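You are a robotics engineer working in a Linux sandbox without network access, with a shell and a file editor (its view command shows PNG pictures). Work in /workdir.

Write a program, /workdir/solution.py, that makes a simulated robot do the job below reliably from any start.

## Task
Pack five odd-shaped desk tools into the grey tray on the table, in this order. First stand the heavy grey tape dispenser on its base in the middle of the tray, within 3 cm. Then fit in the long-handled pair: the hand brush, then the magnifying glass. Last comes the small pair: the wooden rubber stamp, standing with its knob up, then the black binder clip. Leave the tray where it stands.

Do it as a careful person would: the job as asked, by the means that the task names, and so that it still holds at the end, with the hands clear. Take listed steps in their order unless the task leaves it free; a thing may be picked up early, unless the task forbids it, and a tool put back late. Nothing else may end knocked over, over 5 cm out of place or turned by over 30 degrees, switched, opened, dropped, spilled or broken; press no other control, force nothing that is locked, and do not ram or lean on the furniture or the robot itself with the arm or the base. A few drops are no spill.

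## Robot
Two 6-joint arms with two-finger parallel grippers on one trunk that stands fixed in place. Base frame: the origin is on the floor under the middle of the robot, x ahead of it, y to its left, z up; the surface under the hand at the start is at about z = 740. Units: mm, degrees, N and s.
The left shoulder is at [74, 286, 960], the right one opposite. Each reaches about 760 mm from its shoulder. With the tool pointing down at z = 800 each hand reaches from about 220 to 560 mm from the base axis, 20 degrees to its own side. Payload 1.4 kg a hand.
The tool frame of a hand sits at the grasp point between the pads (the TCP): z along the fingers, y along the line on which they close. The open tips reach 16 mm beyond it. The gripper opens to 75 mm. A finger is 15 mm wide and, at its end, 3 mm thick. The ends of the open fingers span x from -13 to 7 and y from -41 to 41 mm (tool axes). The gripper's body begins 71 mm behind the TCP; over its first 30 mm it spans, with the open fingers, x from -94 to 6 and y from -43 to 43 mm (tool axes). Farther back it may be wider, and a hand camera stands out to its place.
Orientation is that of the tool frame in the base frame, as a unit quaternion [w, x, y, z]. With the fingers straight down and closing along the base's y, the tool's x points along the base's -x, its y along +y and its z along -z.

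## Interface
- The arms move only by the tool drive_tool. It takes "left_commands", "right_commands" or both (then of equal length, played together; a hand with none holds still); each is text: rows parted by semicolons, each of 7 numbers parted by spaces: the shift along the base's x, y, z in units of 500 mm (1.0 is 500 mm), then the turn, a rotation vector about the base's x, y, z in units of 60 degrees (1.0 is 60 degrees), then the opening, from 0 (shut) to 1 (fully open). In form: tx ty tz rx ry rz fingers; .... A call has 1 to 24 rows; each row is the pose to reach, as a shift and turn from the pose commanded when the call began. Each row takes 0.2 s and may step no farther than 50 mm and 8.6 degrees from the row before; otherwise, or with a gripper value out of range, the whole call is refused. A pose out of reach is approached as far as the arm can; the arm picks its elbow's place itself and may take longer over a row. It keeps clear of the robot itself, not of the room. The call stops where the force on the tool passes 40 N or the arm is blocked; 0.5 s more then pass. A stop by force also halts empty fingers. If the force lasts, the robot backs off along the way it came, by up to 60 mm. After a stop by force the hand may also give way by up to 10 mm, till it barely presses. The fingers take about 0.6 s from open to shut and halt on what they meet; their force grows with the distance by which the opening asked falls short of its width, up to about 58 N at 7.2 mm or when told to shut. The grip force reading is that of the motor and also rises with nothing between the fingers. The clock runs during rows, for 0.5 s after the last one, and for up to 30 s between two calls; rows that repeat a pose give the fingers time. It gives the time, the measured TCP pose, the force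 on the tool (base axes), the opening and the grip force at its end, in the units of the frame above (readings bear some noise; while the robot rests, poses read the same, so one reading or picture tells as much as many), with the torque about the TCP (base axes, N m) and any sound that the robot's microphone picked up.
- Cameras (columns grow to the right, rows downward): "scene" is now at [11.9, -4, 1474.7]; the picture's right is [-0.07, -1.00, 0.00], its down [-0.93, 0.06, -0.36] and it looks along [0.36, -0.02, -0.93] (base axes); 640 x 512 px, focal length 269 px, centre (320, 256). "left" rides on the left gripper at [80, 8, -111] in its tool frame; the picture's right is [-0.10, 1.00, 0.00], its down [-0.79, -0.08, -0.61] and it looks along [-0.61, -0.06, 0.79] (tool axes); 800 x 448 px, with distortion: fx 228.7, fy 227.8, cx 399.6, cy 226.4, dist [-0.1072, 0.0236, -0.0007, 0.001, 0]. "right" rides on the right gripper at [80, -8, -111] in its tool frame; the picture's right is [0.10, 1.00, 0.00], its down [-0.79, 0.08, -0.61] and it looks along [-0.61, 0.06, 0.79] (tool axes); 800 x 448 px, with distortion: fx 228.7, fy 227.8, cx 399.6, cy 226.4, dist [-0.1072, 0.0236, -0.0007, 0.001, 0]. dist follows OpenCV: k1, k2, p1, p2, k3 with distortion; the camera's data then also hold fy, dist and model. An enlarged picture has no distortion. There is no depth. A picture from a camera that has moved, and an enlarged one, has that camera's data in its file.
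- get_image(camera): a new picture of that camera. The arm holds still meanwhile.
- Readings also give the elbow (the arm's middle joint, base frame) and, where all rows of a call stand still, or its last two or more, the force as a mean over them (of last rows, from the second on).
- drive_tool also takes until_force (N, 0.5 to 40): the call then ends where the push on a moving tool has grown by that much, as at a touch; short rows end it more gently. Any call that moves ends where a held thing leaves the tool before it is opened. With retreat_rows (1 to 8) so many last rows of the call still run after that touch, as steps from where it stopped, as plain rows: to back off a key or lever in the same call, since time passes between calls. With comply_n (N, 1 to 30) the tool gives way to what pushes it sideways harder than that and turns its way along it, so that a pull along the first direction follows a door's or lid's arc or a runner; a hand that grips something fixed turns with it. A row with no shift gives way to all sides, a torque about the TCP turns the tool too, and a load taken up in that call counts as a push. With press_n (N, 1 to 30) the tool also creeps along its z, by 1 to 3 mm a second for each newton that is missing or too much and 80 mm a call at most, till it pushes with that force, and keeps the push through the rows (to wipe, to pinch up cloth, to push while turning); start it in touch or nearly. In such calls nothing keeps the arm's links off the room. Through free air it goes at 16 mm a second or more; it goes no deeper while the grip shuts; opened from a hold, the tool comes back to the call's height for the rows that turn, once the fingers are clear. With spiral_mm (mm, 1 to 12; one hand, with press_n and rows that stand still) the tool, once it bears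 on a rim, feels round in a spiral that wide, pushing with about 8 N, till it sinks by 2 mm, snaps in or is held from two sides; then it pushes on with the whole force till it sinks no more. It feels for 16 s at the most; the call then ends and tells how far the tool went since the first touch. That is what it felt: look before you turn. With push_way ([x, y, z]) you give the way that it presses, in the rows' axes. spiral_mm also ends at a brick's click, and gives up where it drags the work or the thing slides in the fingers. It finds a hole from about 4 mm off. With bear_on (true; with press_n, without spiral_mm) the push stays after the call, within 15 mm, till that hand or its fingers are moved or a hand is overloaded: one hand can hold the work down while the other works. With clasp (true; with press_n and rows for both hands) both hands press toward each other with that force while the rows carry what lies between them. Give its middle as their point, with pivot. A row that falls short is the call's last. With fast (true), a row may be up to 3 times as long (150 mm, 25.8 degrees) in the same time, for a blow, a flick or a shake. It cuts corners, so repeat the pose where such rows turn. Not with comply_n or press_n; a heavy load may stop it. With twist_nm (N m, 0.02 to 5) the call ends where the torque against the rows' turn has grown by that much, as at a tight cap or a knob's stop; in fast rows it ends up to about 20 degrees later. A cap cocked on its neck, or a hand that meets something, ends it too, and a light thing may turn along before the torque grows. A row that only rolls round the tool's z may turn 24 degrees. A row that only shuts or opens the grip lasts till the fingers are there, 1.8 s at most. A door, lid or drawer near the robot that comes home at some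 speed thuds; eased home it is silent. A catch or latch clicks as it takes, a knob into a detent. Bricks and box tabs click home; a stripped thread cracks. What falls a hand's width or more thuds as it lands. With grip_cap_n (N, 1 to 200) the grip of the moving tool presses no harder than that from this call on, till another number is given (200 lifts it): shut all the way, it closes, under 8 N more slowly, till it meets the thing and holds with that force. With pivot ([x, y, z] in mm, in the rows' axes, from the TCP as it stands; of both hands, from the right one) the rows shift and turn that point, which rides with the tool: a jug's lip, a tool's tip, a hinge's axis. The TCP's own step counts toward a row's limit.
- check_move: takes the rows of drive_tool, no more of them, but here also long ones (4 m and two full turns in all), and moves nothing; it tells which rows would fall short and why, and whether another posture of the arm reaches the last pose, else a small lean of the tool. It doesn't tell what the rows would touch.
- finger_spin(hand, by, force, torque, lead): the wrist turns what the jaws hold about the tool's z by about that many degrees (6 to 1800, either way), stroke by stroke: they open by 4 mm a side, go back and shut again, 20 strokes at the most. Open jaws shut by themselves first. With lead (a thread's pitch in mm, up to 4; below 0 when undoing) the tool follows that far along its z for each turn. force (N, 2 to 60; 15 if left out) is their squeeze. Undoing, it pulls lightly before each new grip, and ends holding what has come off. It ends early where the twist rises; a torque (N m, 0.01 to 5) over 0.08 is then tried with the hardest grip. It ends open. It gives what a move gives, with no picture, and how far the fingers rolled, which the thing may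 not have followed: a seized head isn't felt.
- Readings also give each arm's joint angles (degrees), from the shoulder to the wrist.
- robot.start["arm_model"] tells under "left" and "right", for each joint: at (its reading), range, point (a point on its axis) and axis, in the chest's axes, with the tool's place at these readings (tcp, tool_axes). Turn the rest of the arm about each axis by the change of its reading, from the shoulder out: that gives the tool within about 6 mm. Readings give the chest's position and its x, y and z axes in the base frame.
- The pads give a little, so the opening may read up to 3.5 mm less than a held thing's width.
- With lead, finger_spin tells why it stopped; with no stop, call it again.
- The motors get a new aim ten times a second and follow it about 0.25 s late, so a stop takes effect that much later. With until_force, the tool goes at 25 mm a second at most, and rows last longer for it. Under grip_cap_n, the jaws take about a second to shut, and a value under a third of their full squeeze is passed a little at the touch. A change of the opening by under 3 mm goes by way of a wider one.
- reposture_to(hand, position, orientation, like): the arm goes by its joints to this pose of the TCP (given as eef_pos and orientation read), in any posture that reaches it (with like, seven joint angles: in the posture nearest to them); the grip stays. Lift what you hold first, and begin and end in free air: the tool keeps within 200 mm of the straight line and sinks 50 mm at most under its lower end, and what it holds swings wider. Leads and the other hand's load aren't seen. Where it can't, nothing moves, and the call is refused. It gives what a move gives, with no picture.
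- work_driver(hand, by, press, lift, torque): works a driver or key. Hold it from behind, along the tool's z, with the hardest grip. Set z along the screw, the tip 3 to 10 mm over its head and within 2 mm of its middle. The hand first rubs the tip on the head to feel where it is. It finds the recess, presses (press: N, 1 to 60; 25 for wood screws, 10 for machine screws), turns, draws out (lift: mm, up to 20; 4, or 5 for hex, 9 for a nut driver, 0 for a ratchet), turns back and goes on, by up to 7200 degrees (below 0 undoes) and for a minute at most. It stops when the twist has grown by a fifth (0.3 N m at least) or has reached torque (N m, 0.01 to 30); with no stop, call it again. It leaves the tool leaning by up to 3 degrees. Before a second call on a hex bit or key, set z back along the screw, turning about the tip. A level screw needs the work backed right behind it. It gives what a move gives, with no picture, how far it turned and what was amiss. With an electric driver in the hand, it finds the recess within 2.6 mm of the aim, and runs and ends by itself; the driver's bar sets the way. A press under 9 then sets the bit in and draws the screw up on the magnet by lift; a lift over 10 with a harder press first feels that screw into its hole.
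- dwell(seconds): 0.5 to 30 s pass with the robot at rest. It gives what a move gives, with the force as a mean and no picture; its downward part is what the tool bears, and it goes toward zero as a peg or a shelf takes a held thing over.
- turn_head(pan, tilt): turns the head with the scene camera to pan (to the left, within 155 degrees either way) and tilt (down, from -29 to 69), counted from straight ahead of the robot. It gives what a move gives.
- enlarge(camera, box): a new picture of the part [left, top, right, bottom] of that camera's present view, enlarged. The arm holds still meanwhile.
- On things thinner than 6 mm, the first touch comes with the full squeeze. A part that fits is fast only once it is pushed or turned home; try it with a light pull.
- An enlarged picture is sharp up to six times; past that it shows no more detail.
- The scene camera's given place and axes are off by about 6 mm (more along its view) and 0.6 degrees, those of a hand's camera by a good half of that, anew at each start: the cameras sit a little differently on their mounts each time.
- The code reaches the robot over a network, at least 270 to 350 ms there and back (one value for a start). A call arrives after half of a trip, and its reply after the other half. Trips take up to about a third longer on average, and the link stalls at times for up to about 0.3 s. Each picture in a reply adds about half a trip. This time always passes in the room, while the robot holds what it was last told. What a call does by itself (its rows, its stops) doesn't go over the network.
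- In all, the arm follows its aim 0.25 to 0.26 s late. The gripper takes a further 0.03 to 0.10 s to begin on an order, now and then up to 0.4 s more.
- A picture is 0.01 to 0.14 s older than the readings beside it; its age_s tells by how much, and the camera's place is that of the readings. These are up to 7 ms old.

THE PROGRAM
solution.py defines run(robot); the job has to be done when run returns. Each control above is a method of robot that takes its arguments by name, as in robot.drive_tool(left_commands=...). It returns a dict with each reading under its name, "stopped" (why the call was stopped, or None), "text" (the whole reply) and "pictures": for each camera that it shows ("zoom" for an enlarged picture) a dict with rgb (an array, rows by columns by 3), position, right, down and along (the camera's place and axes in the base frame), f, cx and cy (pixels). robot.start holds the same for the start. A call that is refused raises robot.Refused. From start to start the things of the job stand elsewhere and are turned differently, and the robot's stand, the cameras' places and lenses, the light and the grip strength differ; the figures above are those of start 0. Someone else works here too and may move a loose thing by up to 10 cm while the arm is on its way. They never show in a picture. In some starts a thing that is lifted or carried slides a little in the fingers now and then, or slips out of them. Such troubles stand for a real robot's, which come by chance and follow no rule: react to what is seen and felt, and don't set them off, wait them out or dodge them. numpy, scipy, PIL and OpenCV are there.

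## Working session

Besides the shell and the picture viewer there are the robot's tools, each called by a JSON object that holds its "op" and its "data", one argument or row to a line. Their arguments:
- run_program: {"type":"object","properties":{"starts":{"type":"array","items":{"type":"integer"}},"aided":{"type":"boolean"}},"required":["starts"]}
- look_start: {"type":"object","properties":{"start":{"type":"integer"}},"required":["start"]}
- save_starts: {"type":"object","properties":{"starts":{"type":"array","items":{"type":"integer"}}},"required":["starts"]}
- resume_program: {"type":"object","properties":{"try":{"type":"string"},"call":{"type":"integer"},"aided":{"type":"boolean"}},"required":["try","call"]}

Start 0 reads:
t: 0.0
left_eef_pos: [266.6, 63.7, 961.8]
left_orientation: [0.004, 0.002, 1.0, 0.0]
left_ft_force: [-0.1, 0.7, 0.1]
left_wrist_torque: [0.0, 0.01, 0.0]
left_gripper_width: 75.1
left_gripper_force: 0.1
left_joint angles: [43.5, 15.6, 0.0, 90.9, 73.2, 90.3, 43.3]
left_elbow: [126.1, 237.1, 1213.8]
right_eef_pos: [334.4, -208.3, 961.2]
right_orientation: [-0.001, 0.001, 1.0, 0.004]
right_ft_force: [0.1, 0.2, -0.7]
right_wrist_torque: [-0.01, 0.01, -0.01]
right_gripper_width: 75.1
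right_gripper_force: 0.2
right_joint angles: [15.8, 13.0, 0.0, 94.3, 72.6, 89.5, 15.9]
right_elbow: [136.0, -278.2, 1217.0]
chest position: [0.0, -0.1, 960.0]
chest axes: [[1.0, -0.0002, 0.0], [0.0002, 1.0, 0.0], [0.0, 0.0, 1.0]]
head pan, tilt: [-3.9, 68.8]
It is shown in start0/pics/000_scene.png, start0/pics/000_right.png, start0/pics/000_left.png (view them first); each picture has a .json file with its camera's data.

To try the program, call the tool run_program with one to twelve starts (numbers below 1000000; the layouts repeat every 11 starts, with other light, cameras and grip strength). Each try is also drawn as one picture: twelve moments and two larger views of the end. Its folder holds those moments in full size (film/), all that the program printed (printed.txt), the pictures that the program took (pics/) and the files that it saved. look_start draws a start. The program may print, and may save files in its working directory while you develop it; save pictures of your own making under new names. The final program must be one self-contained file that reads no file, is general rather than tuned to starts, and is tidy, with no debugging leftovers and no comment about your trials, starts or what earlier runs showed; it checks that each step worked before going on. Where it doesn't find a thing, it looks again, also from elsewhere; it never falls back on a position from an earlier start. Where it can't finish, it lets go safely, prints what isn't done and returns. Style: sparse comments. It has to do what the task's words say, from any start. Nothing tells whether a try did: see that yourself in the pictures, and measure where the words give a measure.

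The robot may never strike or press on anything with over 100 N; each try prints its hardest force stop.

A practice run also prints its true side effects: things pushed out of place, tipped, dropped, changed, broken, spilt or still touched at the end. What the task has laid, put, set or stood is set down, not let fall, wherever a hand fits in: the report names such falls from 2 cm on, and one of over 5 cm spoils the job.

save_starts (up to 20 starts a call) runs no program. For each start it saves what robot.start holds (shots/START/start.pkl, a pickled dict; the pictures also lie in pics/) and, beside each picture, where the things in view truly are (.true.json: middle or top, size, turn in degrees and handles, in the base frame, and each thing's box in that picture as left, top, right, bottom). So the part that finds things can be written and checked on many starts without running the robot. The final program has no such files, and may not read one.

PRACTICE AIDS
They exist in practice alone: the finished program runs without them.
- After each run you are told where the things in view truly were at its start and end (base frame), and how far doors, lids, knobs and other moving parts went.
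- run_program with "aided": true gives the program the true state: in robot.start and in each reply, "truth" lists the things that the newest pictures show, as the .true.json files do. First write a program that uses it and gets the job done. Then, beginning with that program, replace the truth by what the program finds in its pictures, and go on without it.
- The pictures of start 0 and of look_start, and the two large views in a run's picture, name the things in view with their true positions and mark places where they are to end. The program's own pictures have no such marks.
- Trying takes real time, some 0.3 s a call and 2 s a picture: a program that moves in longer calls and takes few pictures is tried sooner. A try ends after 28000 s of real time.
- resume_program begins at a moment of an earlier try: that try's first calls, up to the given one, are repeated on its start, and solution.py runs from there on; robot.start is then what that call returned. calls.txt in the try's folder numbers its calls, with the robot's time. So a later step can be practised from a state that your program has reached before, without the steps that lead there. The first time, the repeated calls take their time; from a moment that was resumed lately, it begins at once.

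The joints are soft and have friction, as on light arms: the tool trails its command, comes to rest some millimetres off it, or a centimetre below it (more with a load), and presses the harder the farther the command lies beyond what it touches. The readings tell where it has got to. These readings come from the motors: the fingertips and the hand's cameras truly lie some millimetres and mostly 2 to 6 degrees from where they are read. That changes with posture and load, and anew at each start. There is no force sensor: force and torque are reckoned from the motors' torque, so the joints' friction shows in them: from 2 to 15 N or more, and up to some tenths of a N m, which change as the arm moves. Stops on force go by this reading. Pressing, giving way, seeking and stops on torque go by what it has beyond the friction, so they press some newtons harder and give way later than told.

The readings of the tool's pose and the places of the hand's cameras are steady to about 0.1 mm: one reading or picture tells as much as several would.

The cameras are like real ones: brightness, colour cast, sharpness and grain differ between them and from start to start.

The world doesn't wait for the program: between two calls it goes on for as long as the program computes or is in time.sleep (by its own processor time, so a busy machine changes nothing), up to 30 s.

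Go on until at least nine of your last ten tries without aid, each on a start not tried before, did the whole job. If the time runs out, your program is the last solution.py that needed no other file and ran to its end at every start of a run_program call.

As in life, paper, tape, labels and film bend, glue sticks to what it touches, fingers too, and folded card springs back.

```bash
cd /workdir; ls -laR . | head -50; nproc; free -g; python3 -V; pip list 2>/dev/null
```

```text
.:
total 16
drwxr-xr-x  4 agent agent 4096 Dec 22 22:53 .
drwxr-xr-x 22 root  root  4096 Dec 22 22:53 ..
drwxr-xr-x  2 agent agent 4096 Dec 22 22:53 pics
drwxr-xr-x  3 agent agent 4096 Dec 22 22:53 start0

./pics:
total 8
drwxr-xr-x 2 agent agent 4096 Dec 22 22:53 .
drwxr-xr-x 4 agent agent 4096 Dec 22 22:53 ..

./start0:
total 12
drwxr-xr-x 3 agent agent 4096 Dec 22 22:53 .
drwxr-xr-x 4 agent agent 4096 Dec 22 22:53 ..
drwxr-xr-x 2 agent agent 4096 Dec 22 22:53 pics

./start0/pics:
total 1536
drwxr-xr-x 2 agent agent   4096 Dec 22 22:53 .
drwxr-xr-x 3 agent agent   4096 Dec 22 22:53 ..
-rw-r--r-- 1 agent agent    274 Jan  1  1970 000_left.json
-rw-r--r-- 1 agent agent 516349 Jan  1  1970 000_left.png
-rw-r--r-- 1 agent agent    274 Jan  1  1970 000_right.json
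-rw-r--r-- 1 agent agent 547188 Jan  1  1970 000_right.png
-rw-r--r-- 1 agent agent    194 Jan  1  1970 000_scene.json
-rw-r--r-- 1 agent agent 481431 Jan  1  1970 000_scene.png
2
               total        used        free      shared  buff/cache   available
Mem:               3           0           3           0           0           3
Swap:              0           0           0
Python 3.13.15
```

View /workdir/start0/pics/000_scene.png

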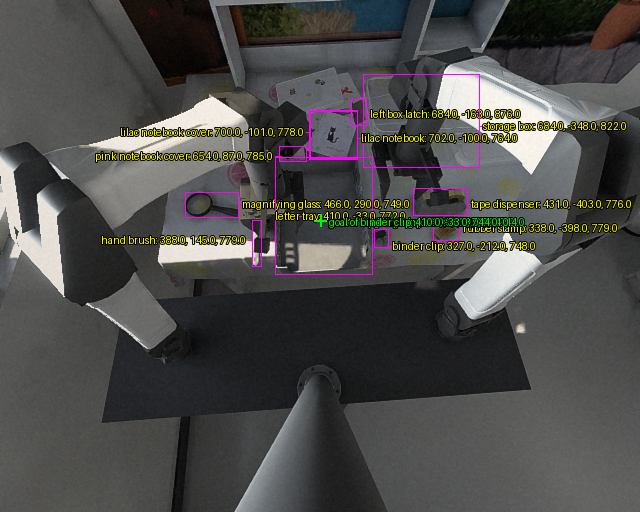

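View /workdir/start0/pics/000_right.png

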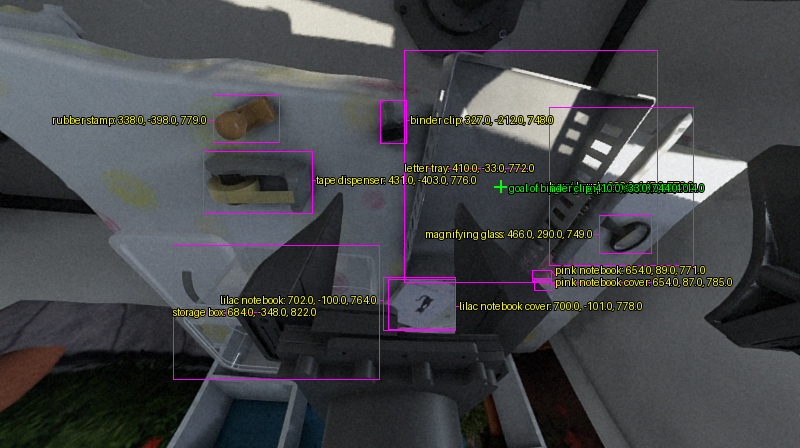

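View /workdir/start0/pics/000_left.png

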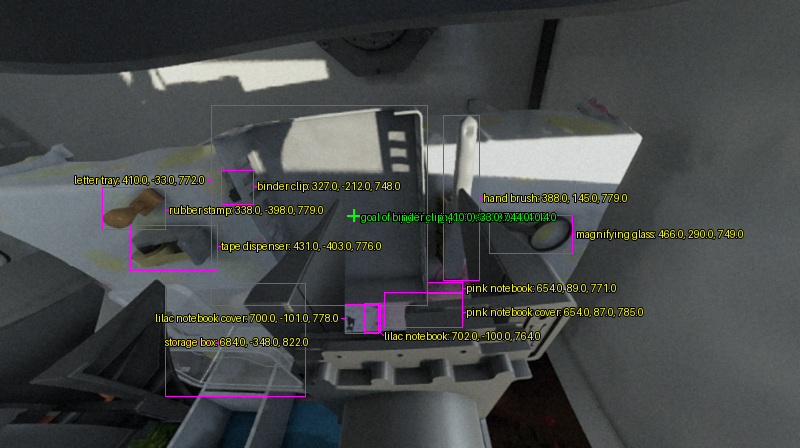

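{"op": "save_starts", "data": {
  "starts": [0,1,2,3,4,5,6,7,8,9,10,11,12,13,14,15,16,17,18,19]
}}

```text
shots/0: start.pkl, pics/000_scene.true.json, pics/000_right.true.json, pics/000_left.true.json
shots/1: start.pkl, pics/000_scene.true.json, pics/000_right.true.json, pics/000_left.true.json
shots/2: start.pkl, pics/000_scene.true.json, pics/000_right.true.json, pics/000_left.true.json
shots/3: start.pkl, pics/000_scene.true.json, pics/000_right.true.json, pics/000_left.true.json
shots/4: start.pkl, pics/000_scene.true.json, pics/000_right.true.json, pics/000_left.true.json
shots/5: start.pkl, pics/000_scene.true.json, pics/000_right.true.json, pics/000_left.true.json
shots/6: start.pkl, pics/000_scene.true.json, pics/000_right.true.json, pics/000_left.true.json
shots/7: start.pkl, pics/000_scene.true.json, pics/000_right.true.json, pics/000_left.true.json
shots/8: start.pkl, pics/000_scene.true.json, pics/000_right.true.json, pics/000_left.true.json
shots/9: start.pkl, pics/000_scene.true.json, pics/000_right.true.json, pics/000_left.true.json
shots/10: start.pkl, pics/000_scene.true.json, pics/000_right.true.json, pics/000_left.true.json
shots/11: start.pkl, pics/000_scene.true.json, pics/000_right.true.json, pics/000_left.true.json
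shots/12: start.pkl, pics/000_scene.true.json, pics/000_right.true.json, pics/000_left.true.json
shots/13: start.pkl, pics/000_scene.true.json, pics/000_right.true.json, pics/000_left.true.json
shots/14: start.pkl, pics/000_scene.true.json, pics/000_right.true.json, pics/000_left.true.json
shots/15: start.pkl, pics/000_scene.true.json, pics/000_right.true.json, pics/000_left.true.json
shots/16: start.pkl, pics/000_scene.true.json, pics/000_right.true.json, pics/000_left.true.json
shots/17: start.pkl, pics/000_scene.true.json, pics/000_right.true.json, pics/000_left.true.json
shots/18: start.pkl, pics/000_scene.true.json, pics/000_right.true.json, pics/000_left.true.json
shots/19: start.pkl, pics/000_scene.true.json, pics/000_right.true.json, pics/000_left.true.json
```

```bash
cd /workdir; cat start0/pics/*.json; python3 -c "
import numpy, scipy, PIL, cv2; print(numpy.__version__, scipy.__version__, PIL.__version__, cv2.__version__)"; python3 -c "help('modules')" 2>/dev/null | head -100; which gcc g++ cc
```

```text
{"position": [184.6, 71.4, 1070.6], "right": [0.1011, 0.9949, -0.0011], "down": [0.7821, -0.0787, 0.6181], "along": [0.6149, -0.0634, -0.786], "f": 228.7, "cx": 399.6, "cy": 226.4, "fy": 227.8, "dist": [-0.1072, 0.0236, -0.0007, 0.001, 0], "model": "radial", "age_s": 0.025}{"position": [255.0, -216.1, 1072.6], "right": [-0.0959, 0.9954, 0.0068], "down": [0.7877, 0.0717, 0.6117], "along": [0.6084, 0.0641, -0.791], "f": 228.7, "cx": 399.6, "cy": 226.4, "fy": 227.8, "dist": [-0.1072, 0.0236, -0.0007, 0.001, 0], "model": "radial", "age_s": 0.049}{"position": [11.9, -4.0, 1474.7], "right": [-0.0684, -0.9977, 0.0], "down": [-0.9299, 0.0638, -0.3624], "along": [0.3615, -0.0248, -0.932], "f": 269.2, "cx": 320.0, "cy": 256.0, "age_s": 0.049}2.3.5 1.16.1 12.3.0 4.12.0

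Please wait a moment while I gather a list of all available modules...

OpenGL              _stat               fcntl               readline
PIL                 _statistics         filecmp             reprlib
__future__          _string             fileinput           resource
__hello__           _strptime           fnmatch             rlcompleter
__phello__          _struct             fractions           robot_link
_abc                _suggestions        fsspec              runpy
_aix_support        _symtable           ftplib              sched
_android_support    _sysconfig          functools           scipy
_apple_support      _sysconfigdata__linux_x86_64-linux-gnu gc                  secrets
_ast                _testbuffer         genericpath         select
_asyncio            _testcapi           getopt              selectors
_bisect             _testclinic         getpass             shelve
_blake2             _testclinic_limited gettext             shlex
_bz2                _testexternalinspection glfw                shutil
_codecs             _testimportmultiple glob                signal
_codecs_cn          _testinternalcapi   graphlib            site
_codecs_hk          _testlimitedcapi    grp                 smtplib
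_codecs_iso2022     _testmultiphase     gzip                socket
_codecs_jp          _testsinglephase    hashlib             socketserver
_codecs_kr          _thread             heapq               sqlite3
_codecs_tw          _threading_local    hmac                sre_compile
_collections        _tokenize           html                sre_constants
_collections_abc    _tracemalloc        http                sre_parse
_colorize           _typing             idlelib             ssl
_compat_pickle      _uuid               imaplib             stat
_compression        _warnings           importlib           statistics
_contextvars        _weakref            importlib_resources string
_csv                _weakrefset         inspect             stringprep
_ctypes             _xxtestfuzz         io                  struct
_ctypes_test        _zoneinfo           ipaddress           subprocess
_curses             abc                 itertools           symtable
_curses_panel       absl                json                sys
_datetime           antigravity         keyword             sysconfig
_dbm                argparse            linecache           syslog
_decimal            array               locale              tabnanny
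_elementtree        ast                 logging             tarfile
_functools          asyncio             lzma                tempfile
_gdbm               atexit              mailbox             termios
_hashlib            base64              marshal             test
_heapq              bdb                 math                textwrap
_imp                binascii            mimetypes           this
_interpchannels     bisect              mmap                threading
_interpqueues       builtins            modulefinder        time
_interpreters       bz2                 mujoco              timeit
_io                 cProfile            multiprocessing     tkinter
_ios_support        calendar            netrc               token
_json               cmath               ntpath              tokenize
_locale             cmd                 nturl2path          tomllib
_lsprof             code                numbers             trace
_lzma               codecs              numpy               traceback
_markupbase         codeop              opcode              tracemalloc
_md5                collections         operator            tty
_multibytecodec     colorsys            optparse            turtle
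_multiprocessing    compileall          os                  turtledemo
_opcode             concurrent          pathlib             types
_opcode_metadata    configparser        pdb                 typing
_operator           contextlib          pickle              typing_extensions
_osx_support        contextvars         pickletools         unicodedata
_pickle             copy                pkgutil             unittest
_posixshmem         copyreg             platform            urllib
_posixsubprocess    csv                 plistlib            uuid
_py_abc             ctypes              poplib              venv
_pydatetime         curses              posix               warnings
_pydecimal          cv2                 posixpath           wave
_pyio               dataclasses         pprint              weakref
_pylong             datetime            profile             webbrowser
_pyrepl             dbm                 pstats              wsgiref
_queue              decimal             pty                 xml
_random             difflib             pwd                 xmlrpc
_sha1               dis                 py_compile          xxlimited
_sha2               doctest             pyclbr              xxlimited_35
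_sha3               email               pydoc               xxsubtype
_signal             encodings           pydoc_data          zipapp
_sitebuiltins       ensurepip           pyexpat             zipfile
_socket             enum                queue               zipimport
_sqlite3            errno               quopri              zipp
_sre                etils               random              zlib
_ssl                faulthandler        re                  zoneinfo

Enter any module name to get more help.  Or, type "modules spam" to search
for modules whose name or summary contain the string "spam".
which: no gcc in (/usr/local/sbin:/usr/local/bin:/usr/sbin:/usr/bin:/sbin:/bin)
which: no g++ in (/usr/local/sbin:/usr/local/bin:/usr/sbin:/usr/bin:/sbin:/bin)
which: no cc in (/usr/local/sbin:/usr/local/bin:/usr/sbin:/usr/bin:/sbin:/bin)
```

```bash
cd /workdir; python3 -c "
import pickle,json
s=pickle.load(open('shots/0/start.pkl','rb'))
for k,v in s.items():
    if k=='pictures':
        for c,p in v.items(): print(c,{a:(b if a!='rgb' else b.shape) for a,b in p.items()})
    else: print(k,repr(v))
"; ls shots/0/pics; cat shots/0/pics/000_scene.true.json
```

```text
stopped None
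text 't: 0.0\nleft_eef_pos: [266.6, 63.7, 961.8]\nleft_orientation: [0.004, 0.002, 1.0, 0.0]\nleft_ft_force: [-0.1, 0.7, 0.1]\nleft_wrist_torque: [0.0, 0.01, 0.0]\nleft_gripper_width: 75.1\nleft_gripper_force: 0.1\nleft_joint angles: [43.5, 15.6, 0.0, 90.9, 73.2, 90.3, 43.3]\nleft_elbow: [126.1, 237.1, 1213.8]\nright_eef_pos: [334.4, -208.3, 961.2]\nright_orientation: [-0.001, 0.001, 1.0, 0.004]\nright_ft_force: [0.1, 0.2, -0.7]\nright_wrist_torque: [-0.01, 0.01, -0.01]\nright_gripper_width: 75.1\nright_gripper_force: 0.2\nright_joint angles: [15.8, 13.0, 0.0, 94.3, 72.6, 89.5, 15.9]\nright_elbow: [136.0, -278.2, 1217.0]\nchest position: [0.0, -0.1, 960.0]\nchest axes: [[1.0, -0.0002, 0.0], [0.0002, 1.0, 0.0], [0.0, 0.0, 1.0]]\nhead pan, tilt: [-3.9, 68.8]'
t 0.0
left_eef_pos [266.6, 63.7, 961.8]
left_orientation [0.004, 0.002, 1.0, 0.0]
left_ft_force [-0.1, 0.7, 0.1]
left_wrist_torque [0.0, 0.01, 0.0]
left_gripper_width 75.1
left_gripper_force 0.1
left_joint angles [43.5, 15.6, 0.0, 90.9, 73.2, 90.3, 43.3]
left_elbow [126.1, 237.1, 1213.8]
right_eef_pos [334.4, -208.3, 961.2]
right_orientation [-0.001, 0.001, 1.0, 0.004]
right_ft_force [0.1, 0.2, -0.7]
right_wrist_torque [-0.01, 0.01, -0.01]
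right_gripper_width 75.1
right_gripper_force 0.2
right_joint angles [15.8, 13.0, 0.0, 94.3, 72.6, 89.5, 15.9]
right_elbow [136.0, -278.2, 1217.0]
chest position [0.0, -0.1, 960.0]
chest axes [[1.0, -0.0002, 0.0], [0.0002, 1.0, 0.0], [0.0, 0.0, 1.0]]
head pan, tilt [-3.9, 68.8]
scene {'position': array([  11.9,   -4. , 1474.7]), 'right': array([-0.0684, -0.9977,  0.    ]), 'down': array([-0.9299,  0.0638, -0.3624]), 'along': array([ 0.3615, -0.0248, -0.932 ]), 'f': 269.2, 'cx': 320.0, 'cy': 256.0, 'age_s': 0.049, 'rgb': (512, 640, 3)}
right {'position': array([ 255. , -216.1, 1072.6]), 'right': array([-0.0959,  0.9954,  0.0068]), 'down': array([0.7877, 0.0717, 0.6117]), 'along': array([ 0.6084,  0.0641, -0.791 ]), 'f': 228.7, 'cx': 399.6, 'cy': 226.4, 'fy': 227.8, 'dist': array([-0.1072,  0.0236, -0.0007,  0.001 ,  0.    ]), 'model': 'radial', 'age_s': 0.049, 'rgb': (448, 800, 3)}
left {'position': array([ 184.6,   71.4, 1070.6]), 'right': array([ 0.1011,  0.9949, -0.0011]), 'down': array([ 0.7821, -0.0787,  0.6181]), 'along': array([ 0.6149, -0.0634, -0.786 ]), 'f': 228.7, 'cx': 399.6, 'cy': 226.4, 'fy': 227.8, 'dist': array([-0.1072,  0.0236, -0.0007,  0.001 ,  0.    ]), 'model': 'radial', 'age_s': 0.025, 'rgb': (448, 800, 3)}
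arm_model {'left': {'at': [43.48, 15.61, 0.0, 90.86, 73.17, 90.29, 43.28], 'range': [[-148.0, 173.0], [-88.0, 118.0], [0.0, 0.0], [2.0, 175.0], [-88.0, 88.0], [2.0, 178.0], [-118.0, 118.0]], 'point': [[60.0, 300.0, -40.9], [74.5, 286.2, 0.0], [74.5, 286.2, 0.0], [126.1, 237.3, 254.3], [308.9, 64.0, 242.3], [337.9, 36.5, 168.5], [309.5, 63.6, 133.0]], 'axis': [[0.0, 0.0, -1.0], [0.6881, 0.7256, 0.0], [0.0, 0.0, 0.0], [0.6881, 0.7256, 0.0], [0.6881, 0.7256, 0.0], [0.7256, -0.6881, 0.006], [-0.0079, 0.0004, 1.0]], 'slides': [False, False, False, False, False, False, False], 'tcp': [266.5, 63.7, 1.7], 'tool_axes': [[-1.0, 0.0035, -0.0079], [0.0035, 1.0, -0.0004], [0.0079, -0.0004, -1.0]]}, 'right': {'at': [15.84, 13.01, 0.0, 94.32, 72.63, 89.53, 15.92], 'range': [[-148.0, 173.0], [-88.0, 118.0], [0.0, 0.0], [2.0, 175.0], [-88.0, 88.0], [2.0, 178.0], [-118.0, 118.0]], 'point': [[60.0, -300.0, -40.9], [79.2, -294.5, 0.0], [79.2, -294.5, 0.0], [136.4, -278.3, 257.2], [378.6, -209.6, 241.5], [416.7, -198.8, 167.6], [378.6, -209.3, 132.2]], 'axis': [[0.0, 0.0, 1.0], [-0.2729, 0.9621, 0.0], [0.0, 0.0, 0.0], [-0.2729, 0.9621, 0.0], [-0.2729, 0.9621, 0.0], [-0.9621, -0.2729, -0.0008], [-0.0015, 0.0081, -1.0]], 'slides': [False, False, False, False, False, False, False], 'tcp': [334.4, -208.2, 1.3], 'tool_axes': [[-1.0, 0.0015, 0.0015], [0.0016, 1.0, 0.0081], [-0.0015, 0.0081, -1.0]]}}
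000_left.json
000_left.png
000_left.true.json
000_right.json
000_right.png
000_right.true.json
000_scene.json
000_scene.png
000_scene.true.json
{"time_s": 0.0, "things": [{"name": "tape dispenser", "centre": [431.0, -403.0, 776.0], "size": [150.0, 58.0, 72.0], "yaw": -90.0, "tilt": 0, "foot_top_z": [740.0, 812.0], "box": [413, 188, 467, 215]}, {"name": "letter tray", "top": [410.0, -33.0, 744.0], "size": [240.0, 330.0], "yaw": -90.0}, {"name": "hand brush", "centre": [388.0, 145.0, 779.0], "size": [284.0, 36.0, 78.0], "yaw": 0.0, "tilt": 0, "foot_top_z": [740.0, 818.0], "handles": [[303.0, 145.0, 803.0]], "box": [252, 220, 261, 266]}, {"name": "magnifying glass", "centre": [466.0, 290.0, 749.0], "size": [190.0, 83.0, 18.0], "yaw": 71.0, "tilt": 0, "foot_top_z": [740.0, 758.0], "handles": [[451.0, 245.0, 749.0]], "box": [185, 192, 238, 217]}, {"name": "rubber stamp", "centre": [338.0, -398.0, 779.0], "size": [62.0, 32.0, 78.0], "yaw": -66.0, "tilt": 0, "foot_top_z": [740.0, 818.0], "handles": [[338.0, -398.0, 801.0]], "box": [433, 217, 459, 240]}, {"name": "binder clip", "centre": [327.0, -212.0, 748.0], "size": [32.0, 53.0, 17.0], "yaw": 108.0, "tilt": 0, "foot_top_z": [740.0, 757.0], "box": [374, 229, 388, 247]}, {"name": "letter tray", "centre": [410.0, -33.0, 772.0], "size": [255.0, 345.0, 65.0], "yaw": -90.0, "tilt": 0, "foot_top_z": [740.0, 805.0], "box": [275, 157, 372, 274]}, {"name": "left box latch", "centre": [684.0, -163.0, 876.0], "handles": [[684.0, -158.0, 867.0]], "moves": "turns", "axis": [-1.0, 0.0, 0.0], "pivot": [684.0, -179.0, 884.0], "now": 120.0, "shut_open": [0.0, 120.0], "box": [351, 99, 366, 125]}, {"name": "storage box", "centre": [684.0, -348.0, 822.0], "size": [345.0, 236.0, 165.0], "yaw": -90.0, "tilt": 0, "foot_top_z": [740.0, 905.0], "box":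 [363, 74, 479, 167]}, {"name": "lilac notebook cover", "centre": [700.0, -101.0, 778.0], "handles": [[679.0, -157.0, 773.0]], "moves": "turns", "axis": [-0.93, 0.36, -0.08], "pivot": [722.0, -45.0, 783.0], "now": -0.0, "shut_open": [0.0, 185.0], "box": [310, 111, 357, 158]}, {"name": "pink notebook cover", "centre": [654.0, 87.0, 785.0], "handles": [[713.0, 91.0, 792.0]], "moves": "turns", "axis": [0.08, -0.99, -0.12], "pivot": [593.0, 83.0, 777.0], "now": -0.0, "shut_open": [0.0, 185.0], "box": [279, 146, 306, 161]}, {"name": "pink notebook", "centre": [654.0, 89.0, 771.0], "size": [124.0, 170.0, 26.0], "yaw": 4.0, "tilt": 10, "foot_top_z": [740.0, 801.0]}, {"name": "lilac notebook", "centre": [702.0, -100.0, 764.0], "size": [124.0, 170.0, 26.0], "yaw": -111.0, "tilt": 7, "foot_top_z": [740.0, 789.0], "box": [309, 110, 357, 159]}]}
```

```bash
cd /workdir; cat > truth.py <<'E'
import json,pickle,glob
def truth(n):
    out={}
    for c in ('scene','left','right'):
        for t in json.load(open(f'shots/{n}/pics/000_{c}.true.json'))['things']:
            k=t['name']+('_top' if 'top' in t else '')
            out.setdefault(k,t)
    return out
if __name__=='__main__':
  for n in range(20):
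    s=pickle.load(open(f'shots/{n}/start.pkl','rb'))
    print('---',n,s['left_eef_pos'],s['right_eef_pos'],s['chest position'],s['head pan, tilt'],s['scene']['position'] if 'scene' in s else s['pictures']['scene']['position'])
    for k,t in truth(n).items():
        if 'size' in t: print('  ',k,t.get('centre',t.get('top')),t['size'],t['yaw'],t.get('tilt'),t.get('handles',''))
E
python3 truth.py
```

```text
--- 0 [266.6, 63.7, 961.8] [334.4, -208.3, 961.2] [0.0, -0.1, 960.0] [-3.9, 68.8] [  11.9   -4.  1474.7]
   tape dispenser [431.0, -403.0, 776.0] [150.0, 58.0, 72.0] -90.0 0 
   letter tray_top [410.0, -33.0, 744.0] [240.0, 330.0] -90.0 None 
   hand brush [388.0, 145.0, 779.0] [284.0, 36.0, 78.0] 0.0 0 [[303.0, 145.0, 803.0]]
   magnifying glass [466.0, 290.0, 749.0] [190.0, 83.0, 18.0] 71.0 0 [[451.0, 245.0, 749.0]]
   rubber stamp [338.0, -398.0, 779.0] [62.0, 32.0, 78.0] -66.0 0 [[338.0, -398.0, 801.0]]
   binder clip [327.0, -212.0, 748.0] [32.0, 53.0, 17.0] 108.0 0 
   letter tray [410.0, -33.0, 772.0] [255.0, 345.0, 65.0] -90.0 0 
   storage box [684.0, -348.0, 822.0] [345.0, 236.0, 165.0] -90.0 0 
   pink notebook [654.0, 89.0, 771.0] [124.0, 170.0, 26.0] 4.0 10 
   lilac notebook [702.0, -100.0, 764.0] [124.0, 170.0, 26.0] -111.0 7 
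--- 1 [324.9, 82.7, 961.8] [291.8, -162.3, 1029.2] [0.1, -0.0, 960.0] [9.8, 55.0] [  28.4   12.9 1490.7]
   tape dispenser [515.0, -421.0, 776.0] [150.0, 58.0, 72.0] -90.0 0 
   letter tray_top [460.0, -33.0, 744.0] [240.0, 330.0] -90.0 None 
   hand brush [438.0, 124.0, 779.0] [284.0, 36.0, 78.0] 0.0 0 [[353.0, 124.0, 803.0]]
   magnifying glass [457.0, 347.0, 749.0] [190.0, 83.0, 18.0] -31.0 0 [[416.0, 371.0, 749.0]]
   rubber stamp [527.0, -297.0, 779.0] [62.0, 32.0, 78.0] -60.0 0 [[527.0, -297.0, 801.0]]
   binder clip [462.0, -203.0, 748.0] [32.0, 53.0, 17.0] -143.0 0 
   letter tray [460.0, -33.0, 772.0] [255.0, 345.0, 65.0] -90.0 0 
   pink notebook [704.0, 89.0, 771.0] [124.0, 170.0, 26.0] 4.0 10 
--- 2 [315.0, 114.8, 985.7] [292.6, -160.9, 1008.8] [-0.3, -0.2, 960.0] [1.3, 68.8] [1.590e+01 1.400e+00 1.465e+03]
   tape dispenser [419.0, -373.0, 776.0] [150.0, 58.0, 72.0] -90.0 0 
   letter tray_top [366.0, 13.0, 744.0] [240.0, 330.0] -89.0 None 
   hand brush [338.0, 195.0, 779.0] [284.0, 36.0, 78.0] 0.0 0 [[253.0, 195.0, 803.0]]
   magnifying glass [342.0, 314.0, 749.0] [190.0, 83.0, 18.0] 156.0 0 [[386.0, 295.0, 749.0]]
   rubber stamp [338.0, -274.0, 779.0] [62.0, 32.0, 78.0] -144.0 0 [[338.0, -274.0, 801.0]]
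   binder clip [300.0, -180.0, 748.0] [32.0, 53.0, 17.0] -49.0 0 
   letter tray [366.0, 13.0, 772.0] [255.0, 345.0, 65.0] -89.0 0 
   pink notebook [604.0, 139.0, 771.0] [124.0, 170.0, 26.0] 4.0 10 
   storage box [634.0, -298.0, 822.0] [345.0, 236.0, 165.0] -90.0 0 
   lilac notebook [652.0, -50.0, 764.0] [124.0, 170.0, 26.0] -111.0 7 
--- 3 [254.8, 94.0, 1019.4] [255.3, -473.2, 985.8] [0.1, -0.1, 960.0] [-2.9, 63.6] [  18.9   -3.3 1480.3]
   tape dispenser [442.0, -325.0, 776.0] [150.0, 58.0, 72.0] -90.0 0 
   letter tray_top [410.0, 17.0, 744.0] [240.0, 330.0] -90.0 None 
   hand brush [388.0, 195.0, 779.0] [284.0, 36.0, 78.0] 0.0 0 [[303.0, 195.0, 803.0]]
   magnifying glass [406.0, 420.0, 749.0] [190.0, 83.0, 18.0] 19.0 0 [[361.0, 404.0, 749.0]]
   rubber stamp [324.0, -313.0, 779.0] [62.0, 32.0, 78.0] -130.0 0 [[324.0, -313.0, 801.0]]
   binder clip [417.0, -166.0, 748.0] [32.0, 53.0, 17.0] -127.0 0 
   letter tray [410.0, 17.0, 772.0] [255.0, 345.0, 65.0] -90.0 0 
--- 4 [265.0, 70.7, 1002.7] [248.1, -480.1, 1016.8] [0.1, -0.0, 960.0] [-2.3, 68.8] [  12.    -2.3 1474.7]
   tape dispenser [516.0, -362.0, 776.0] [150.0, 58.0, 72.0] -90.0 0 
   letter tray_top [410.0, 17.0, 744.0] [240.0, 330.0] -90.0 None 
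   hand brush [388.0, 195.0, 779.0] [284.0, 36.0, 78.0] 0.0 0 [[303.0, 195.0, 803.0]]
   magnifying glass [466.0, 372.0, 749.0] [190.0, 83.0, 18.0] 153.0 0 [[509.0, 351.0, 749.0]]
   rubber stamp [348.0, -391.0, 779.0] [62.0, 32.0, 78.0] 38.0 0 [[348.0, -391.0, 801.0]]
   binder clip [400.0, -166.0, 748.0] [32.0, 53.0, 17.0] 112.0 0 
   letter tray [410.0, 17.0, 772.0] [255.0, 345.0, 65.0] -90.0 0 
--- 5 [255.5, 94.9, 1001.9] [248.4, -484.2, 960.9] [-0.0, -0.0, 959.8] [6.1, 67.6] [  13.3    6.4 1475.8]
   tape dispenser [469.0, -364.0, 776.0] [150.0, 58.0, 72.0] -90.0 0 
   letter tray_top [360.0, 17.0, 744.0] [240.0, 330.0] -90.0 None 
   hand brush [339.0, 178.0, 779.0] [284.0, 36.0, 78.0] -1.0 0 [[255.0, 179.0, 803.0]]
   magnifying glass [368.0, 429.0, 749.0] [190.0, 83.0, 18.0] 3.0 0 [[320.0, 426.0, 749.0]]
   rubber stamp [311.0, -333.0, 779.0] [62.0, 32.0, 78.0] -154.0 0 [[311.0, -333.0, 801.0]]
   binder clip [386.0, -212.0, 748.0] [32.0, 53.0, 17.0] -11.0 0 
   letter tray [360.0, 17.0, 772.0] [255.0, 345.0, 65.0] -90.0 0 
   pink notebook [604.0, 139.0, 771.0] [124.0, 170.0, 26.0] 4.0 10 
--- 6 [311.3, 122.1, 961.6] [250.7, -473.2, 961.0] [0.0, -0.1, 960.1] [-8.8, 56.3] [  27.1  -11.3 1489.1]
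   tape dispenser [507.0, -272.0, 776.0] [150.0, 58.0, 72.0] -90.0 0 
   letter tray_top [410.0, 17.0, 744.0] [240.0, 330.0] -90.0 None 
   hand brush [389.0, 197.0, 779.0] [284.0, 36.0, 78.0] 9.0 0 [[305.0, 184.0, 803.0]]
   magnifying glass [561.0, 343.0, 749.0] [190.0, 83.0, 18.0] -163.0 0 [[607.0, 357.0, 749.0]]
   rubber stamp [356.0, -340.0, 779.0] [62.0, 32.0, 78.0] 36.0 0 [[356.0, -340.0, 801.0]]
   binder clip [452.0, -154.0, 748.0] [32.0, 53.0, 17.0] 49.0 0 
   letter tray [410.0, 17.0, 772.0] [255.0, 345.0, 65.0] -90.0 0 
   pink notebook [654.0, 139.0, 771.0] [124.0, 170.0, 26.0] 4.0 10 
--- 7 [314.9, 110.7, 962.0] [239.6, -489.3, 1013.1] [0.1, 0.0, 960.0] [4.7, 65.6] [  16.2    5.1 1478.1]
   tape dispenser [506.0, -257.0, 776.0] [150.0, 58.0, 72.0] -90.0 0 
   letter tray_top [460.0, -33.0, 744.0] [240.0, 330.0] -90.0 None 
   hand brush [438.0, 145.0, 779.0] [284.0, 36.0, 78.0] 0.0 0 [[353.0, 145.0, 803.0]]
   magnifying glass [576.0, 317.0, 749.0] [190.0, 83.0, 18.0] 121.0 0 [[601.0, 276.0, 749.0]]
   rubber stamp [444.0, -385.0, 779.0] [62.0, 32.0, 78.0] 106.0 0 [[444.0, -385.0, 801.0]]
   binder clip [427.0, -224.0, 748.0] [32.0, 53.0, 17.0] -123.0 0 
   letter tray [460.0, -33.0, 772.0] [255.0, 345.0, 65.0] -90.0 0 
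   pink notebook [704.0, 89.0, 771.0] [124.0, 170.0, 26.0] 4.0 10 
--- 8 [305.6, 132.7, 961.9] [253.3, -469.5, 1003.4] [-0.1, -0.0, 960.0] [4.6, 68.8] [  11.9    4.6 1474.7]
   tape dispenser [441.0, -243.0, 776.0] [150.0, 58.0, 72.0] -90.0 0 
   letter tray_top [410.0, 17.0, 744.0] [240.0, 330.0] -90.0 None 
   hand brush [390.0, 197.0, 779.0] [284.0, 36.0, 78.0] -3.0 0 [[306.0, 201.0, 803.0]]
   magnifying glass [451.0, 363.0, 749.0] [190.0, 83.0, 18.0] 24.0 0 [[408.0, 343.0, 749.0]]
   rubber stamp [355.0, -185.0, 779.0] [62.0, 32.0, 78.0] 84.0 0 [[355.0, -185.0, 801.0]]
   binder clip [332.0, -276.0, 748.0] [32.0, 53.0, 17.0] -2.0 0 
   letter tray [410.0, 17.0, 772.0] [255.0, 345.0, 65.0] -90.0 0 
   pink notebook [654.0, 139.0, 771.0] [124.0, 170.0, 26.0] 4.0 10 
--- 9 [319.3, 90.9, 962.2] [333.6, -209.6, 982.5] [-0.0, 0.1, 960.0] [4.6, 56.9] [  27.     5.8 1488.3]
   tape dispenser [460.0, -322.0, 776.0] [150.0, 58.0, 72.0] -90.0 0 
   letter tray_top [410.0, -33.0, 744.0] [240.0, 330.0] -90.0 None 
   hand brush [394.0, 122.0, 779.0] [284.0, 36.0, 78.0] -2.0 0 [[309.0, 125.0, 803.0]]
   magnifying glass [344.0, 319.0, 749.0] [190.0, 83.0, 18.0] -103.0 0 [[355.0, 365.0, 749.0]]
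   rubber stamp [322.0, -360.0, 779.0] [62.0, 32.0, 78.0] -70.0 0 [[322.0, -360.0, 801.0]]
   binder clip [386.0, -217.0, 748.0] [32.0, 53.0, 17.0] -166.0 0 
   letter tray [410.0, -33.0, 772.0] [255.0, 345.0, 65.0] -90.0 0 
   pink notebook [654.0, 89.0, 771.0] [124.0, 170.0, 26.0] 4.0 10 
   storage box [684.0, -348.0, 822.0] [345.0, 236.0, 165.0] -90.0 0 
   lilac notebook [702.0, -100.0, 764.0] [124.0, 170.0, 26.0] -111.0 7 
--- 10 [318.3, 100.0, 960.5] [240.0, -490.1, 960.2] [-0.0, 0.1, 960.0] [-6.2, 54.7] [  29.3   -8.2 1491.1]
   tape dispenser [552.0, -267.0, 776.0] [150.0, 58.0, 72.0] -90.0 0 
   letter tray_top [460.0, -33.0, 744.0] [240.0, 330.0] -90.0 None 
   hand brush [438.0, 145.0, 779.0] [284.0, 36.0, 78.0] 0.0 0 [[353.0, 145.0, 803.0]]
   magnifying glass [554.0, 304.0, 749.0] [190.0, 83.0, 18.0] 43.0 0 [[519.0, 272.0, 749.0]]
   rubber stamp [478.0, -255.0, 779.0] [62.0, 32.0, 78.0] -95.0 0 [[478.0, -255.0, 801.0]]
   binder clip [373.0, -298.0, 748.0] [32.0, 53.0, 17.0] -176.0 0 
   letter tray [460.0, -33.0, 772.0] [255.0, 345.0, 65.0] -90.0 0 
   pink notebook [704.0, 89.0, 771.0] [124.0, 170.0, 26.0] 4.0 10 
--- 11 [267.8, 58.8, 961.6] [348.6, -237.8, 961.3] [-0.1, -0.1, 960.0] [-9.5, 67.7] [  12.8   -9.8 1475.9]
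   tape dispenser [431.0, -403.0, 776.0] [150.0, 58.0, 72.0] -90.0 0 
   letter tray_top [410.0, -33.0, 744.0] [240.0, 330.0] -90.0 None 
   hand brush [388.0, 145.0, 779.0] [284.0, 36.0, 78.0] 0.0 0 [[303.0, 145.0, 803.0]]
   magnifying glass [466.0, 290.0, 749.0] [190.0, 83.0, 18.0] 71.0 0 [[451.0, 245.0, 749.0]]
   rubber stamp [338.0, -398.0, 779.0] [62.0, 32.0, 78.0] -66.0 0 [[338.0, -398.0, 801.0]]
   binder clip [327.0, -212.0, 748.0] [32.0, 53.0, 17.0] 108.0 0 
   letter tray [410.0, -33.0, 772.0] [255.0, 345.0, 65.0] -90.0 0 
   storage box [684.0, -348.0, 822.0] [345.0, 236.0, 165.0] -90.0 0 
   lilac notebook [702.0, -100.0, 764.0] [124.0, 170.0, 26.0] -111.0 7 
   pink notebook [654.0, 89.0, 771.0] [124.0, 170.0, 26.0] 4.0 10 
--- 12 [270.1, 44.1, 1005.9] [350.9, -181.2, 961.8] [0.1, -0.1, 960.1] [-0.8, 58.0] [ 2.5900e+01 -1.0000e+00  1.4869e+03]
   tape dispenser [515.0, -421.0, 776.0] [150.0, 58.0, 72.0] -90.0 0 
   letter tray_top [460.0, -33.0, 744.0] [240.0, 330.0] -90.0 None 
   hand brush [438.0, 124.0, 779.0] [284.0, 36.0, 78.0] 0.0 0 [[353.0, 124.0, 803.0]]
   magnifying glass [457.0, 347.0, 749.0] [190.0, 83.0, 18.0] -31.0 0 [[416.0, 371.0, 749.0]]
   rubber stamp [527.0, -297.0, 779.0] [62.0, 32.0, 78.0] -60.0 0 [[527.0, -297.0, 801.0]]
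   binder clip [462.0, -203.0, 748.0] [32.0, 53.0, 17.0] -143.0 0 
   letter tray [460.0, -33.0, 772.0] [255.0, 345.0, 65.0] -90.0 0 
   storage box [734.0, -348.0, 822.0] [345.0, 236.0, 165.0] -90.0 0 
--- 13 [267.0, 60.1, 962.0] [303.4, -138.6, 962.1] [-0.2, 0.0, 959.9] [-6.7, 68.8] [  11.7   -6.8 1474.7]
   tape dispenser [419.0, -373.0, 776.0] [150.0, 58.0, 72.0] -90.0 0 
   letter tray_top [366.0, 13.0, 744.0] [240.0, 330.0] -89.0 None 
   hand brush [338.0, 195.0, 779.0] [284.0, 36.0, 78.0] 0.0 0 [[253.0, 195.0, 803.0]]
   magnifying glass [342.0, 314.0, 749.0] [190.0, 83.0, 18.0] 156.0 0 [[386.0, 295.0, 749.0]]
   rubber stamp [338.0, -274.0, 779.0] [62.0, 32.0, 78.0] -144.0 0 [[338.0, -274.0, 801.0]]
   binder clip [300.0, -180.0, 748.0] [32.0, 53.0, 17.0] -49.0 0 
   letter tray [366.0, 13.0, 772.0] [255.0, 345.0, 65.0] -89.0 0 
   storage box [634.0, -298.0, 822.0] [345.0, 236.0, 165.0] -90.0 0 
   pink notebook [604.0, 139.0, 771.0] [124.0, 170.0, 26.0] 4.0 10 
   lilac notebook [652.0, -50.0, 764.0] [124.0, 170.0, 26.0] -111.0 7 
--- 14 [306.6, 127.6, 961.5] [346.1, -189.2, 961.6] [0.0, 0.1, 960.1] [6.6, 56.0] [  27.8    8.5 1489.6]
   tape dispenser [442.0, -325.0, 776.0] [150.0, 58.0, 72.0] -90.0 0 
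   letter tray_top [410.0, 17.0, 744.0] [240.0, 330.0] -90.0 None 
   hand brush [388.0, 195.0, 779.0] [284.0, 36.0, 78.0] 0.0 0 [[303.0, 195.0, 803.0]]
   magnifying glass [406.0, 420.0, 749.0] [190.0, 83.0, 18.0] 19.0 0 [[361.0, 404.0, 749.0]]
   rubber stamp [324.0, -313.0, 779.0] [62.0, 32.0, 78.0] -130.0 0 [[324.0, -313.0, 801.0]]
   binder clip [417.0, -166.0, 748.0] [32.0, 53.0, 17.0] -127.0 0 
   letter tray [410.0, 17.0, 772.0] [255.0, 345.0, 65.0] -90.0 0 
   storage box [684.0, -298.0, 822.0] [345.0, 236.0, 165.0] -90.0 0 
   pink notebook [654.0, 139.0, 771.0] [124.0, 170.0, 26.0] 4.0 10 
   lilac notebook [702.0, -50.0, 764.0] [124.0, 170.0, 26.0] -111.0 7 
--- 15 [305.7, 131.5, 997.2] [300.7, -145.5, 985.0] [-0.0, 0.0, 960.2] [2.8, 54.7] [  29.7    3.6 1491.2]
   tape dispenser [516.0, -362.0, 776.0] [150.0, 58.0, 72.0] -90.0 0 
   letter tray_top [410.0, 17.0, 744.0] [240.0, 330.0] -90.0 None 
   hand brush [388.0, 195.0, 779.0] [284.0, 36.0, 78.0] 0.0 0 [[303.0, 195.0, 803.0]]
   magnifying glass [466.0, 372.0, 749.0] [190.0, 83.0, 18.0] 153.0 0 [[509.0, 351.0, 749.0]]
   rubber stamp [348.0, -391.0, 779.0] [62.0, 32.0, 78.0] 38.0 0 [[348.0, -391.0, 801.0]]
   binder clip [400.0, -166.0, 748.0] [32.0, 53.0, 17.0] 112.0 0 
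   letter tray [410.0, 17.0, 772.0] [255.0, 345.0, 65.0] -90.0 0 
   pink notebook [654.0, 139.0, 771.0] [124.0, 170.0, 26.0] 4.0 10 
   storage box [684.0, -298.0, 822.0] [345.0, 236.0, 165.0] -90.0 0 
--- 16 [319.9, 90.7, 962.6] [365.8, -205.6, 961.3] [-0.0, 0.2, 960.0] [4.4, 68.8] [  11.9    4.5 1474.7]
   tape dispenser [469.0, -364.0, 776.0] [150.0, 58.0, 72.0] -90.0 0 
   letter tray_top [360.0, 17.0, 744.0] [240.0, 330.0] -90.0 None 
   hand brush [339.0, 178.0, 779.0] [284.0, 36.0, 78.0] -1.0 0 [[255.0, 179.0, 803.0]]
   magnifying glass [368.0, 429.0, 749.0] [190.0, 83.0, 18.0] 3.0 0 [[320.0, 426.0, 749.0]]
   rubber stamp [311.0, -333.0, 779.0] [62.0, 32.0, 78.0] -154.0 0 [[311.0, -333.0, 801.0]]
   binder clip [386.0, -212.0, 748.0] [32.0, 53.0, 17.0] -11.0 0 
   letter tray [360.0, 17.0, 772.0] [255.0, 345.0, 65.0] -90.0 0 
   storage box [634.0, -298.0, 822.0] [345.0, 236.0, 165.0] -90.0 0 
   pink notebook [604.0, 139.0, 771.0] [124.0, 170.0, 26.0] 4.0 10 
   lilac notebook [652.0, -50.0, 764.0] [124.0, 170.0, 26.0] -111.0 7 
--- 17 [260.9, 83.1, 1010.6] [251.1, -473.7, 960.8] [-0.1, -0.1, 960.0] [-8.5, 64.8] [  16.7   -9.3 1478.8]
   tape dispenser [507.0, -272.0, 776.0] [150.0, 58.0, 72.0] -90.0 0 
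   letter tray_top [410.0, 17.0, 744.0] [240.0, 330.0] -90.0 None 
   hand brush [389.0, 197.0, 779.0] [284.0, 36.0, 78.0] 9.0 0 [[305.0, 184.0, 803.0]]
   magnifying glass [561.0, 343.0, 749.0] [190.0, 83.0, 18.0] -163.0 0 [[607.0, 357.0, 749.0]]
   rubber stamp [356.0, -340.0, 779.0] [62.0, 32.0, 78.0] 36.0 0 [[356.0, -340.0, 801.0]]
   binder clip [452.0, -154.0, 748.0] [32.0, 53.0, 17.0] 49.0 0 
   letter tray [410.0, 17.0, 772.0] [255.0, 345.0, 65.0] -90.0 0 
--- 18 [263.2, 78.6, 1018.0] [240.2, -491.8, 960.3] [-0.2, -0.1, 960.1] [-1.4, 65.1] [  17.    -1.5 1478.6]
   tape dispenser [506.0, -257.0, 776.0] [150.0, 58.0, 72.0] -90.0 0 
   letter tray_top [460.0, -33.0, 744.0] [240.0, 330.0] -90.0 None 
   hand brush [438.0, 145.0, 779.0] [284.0, 36.0, 78.0] 0.0 0 [[353.0, 145.0, 803.0]]
   magnifying glass [576.0, 317.0, 749.0] [190.0, 83.0, 18.0] 121.0 0 [[601.0, 276.0, 749.0]]
   rubber stamp [444.0, -385.0, 779.0] [62.0, 32.0, 78.0] 106.0 0 [[444.0, -385.0, 801.0]]
   binder clip [427.0, -224.0, 748.0] [32.0, 53.0, 17.0] -123.0 0 
   letter tray [460.0, -33.0, 772.0] [255.0, 345.0, 65.0] -90.0 0 
--- 19 [316.2, 103.6, 962.5] [255.3, -471.7, 960.1] [0.1, 0.1, 960.1] [12.4, 59.7] [  22.3   15.  1484.9]
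   tape dispenser [441.0, -243.0, 776.0] [150.0, 58.0, 72.0] -90.0 0 
   letter tray_top [410.0, 17.0, 744.0] [240.0, 330.0] -90.0 None 
   hand brush [390.0, 197.0, 779.0] [284.0, 36.0, 78.0] -3.0 0 [[306.0, 201.0, 803.0]]
   magnifying glass [451.0, 363.0, 749.0] [190.0, 83.0, 18.0] 24.0 0 [[408.0, 343.0, 749.0]]
   rubber stamp [355.0, -185.0, 779.0] [62.0, 32.0, 78.0] 84.0 0 [[355.0, -185.0, 801.0]]
   binder clip [332.0, -276.0, 748.0] [32.0, 53.0, 17.0] -2.0 0 
   letter tray [410.0, 17.0, 772.0] [255.0, 345.0, 65.0] -90.0 0 
   pink notebook [654.0, 139.0, 771.0] [124.0, 170.0, 26.0] 4.0 10 
```

```bash
cd /workdir; mkdir -p v; python3 -c "
import cv2,numpy as np
for g in range(2):
    ims=[cv2.imread(f'shots/{n}/pics/000_scene.png')[40:340,80:560] for n in range(g*9,g*9+9)]
    ims=[cv2.resize(i,None,fx=1.35,fy=1.35,interpolation=cv2.INTER_CUBIC) for i in ims]
    cv2.imwrite(f'v/m{g}.png',np.vstack([np.hstack(ims[i*3:i*3+3]) for i in range(3)]))
"
```

```text
(no output)
```

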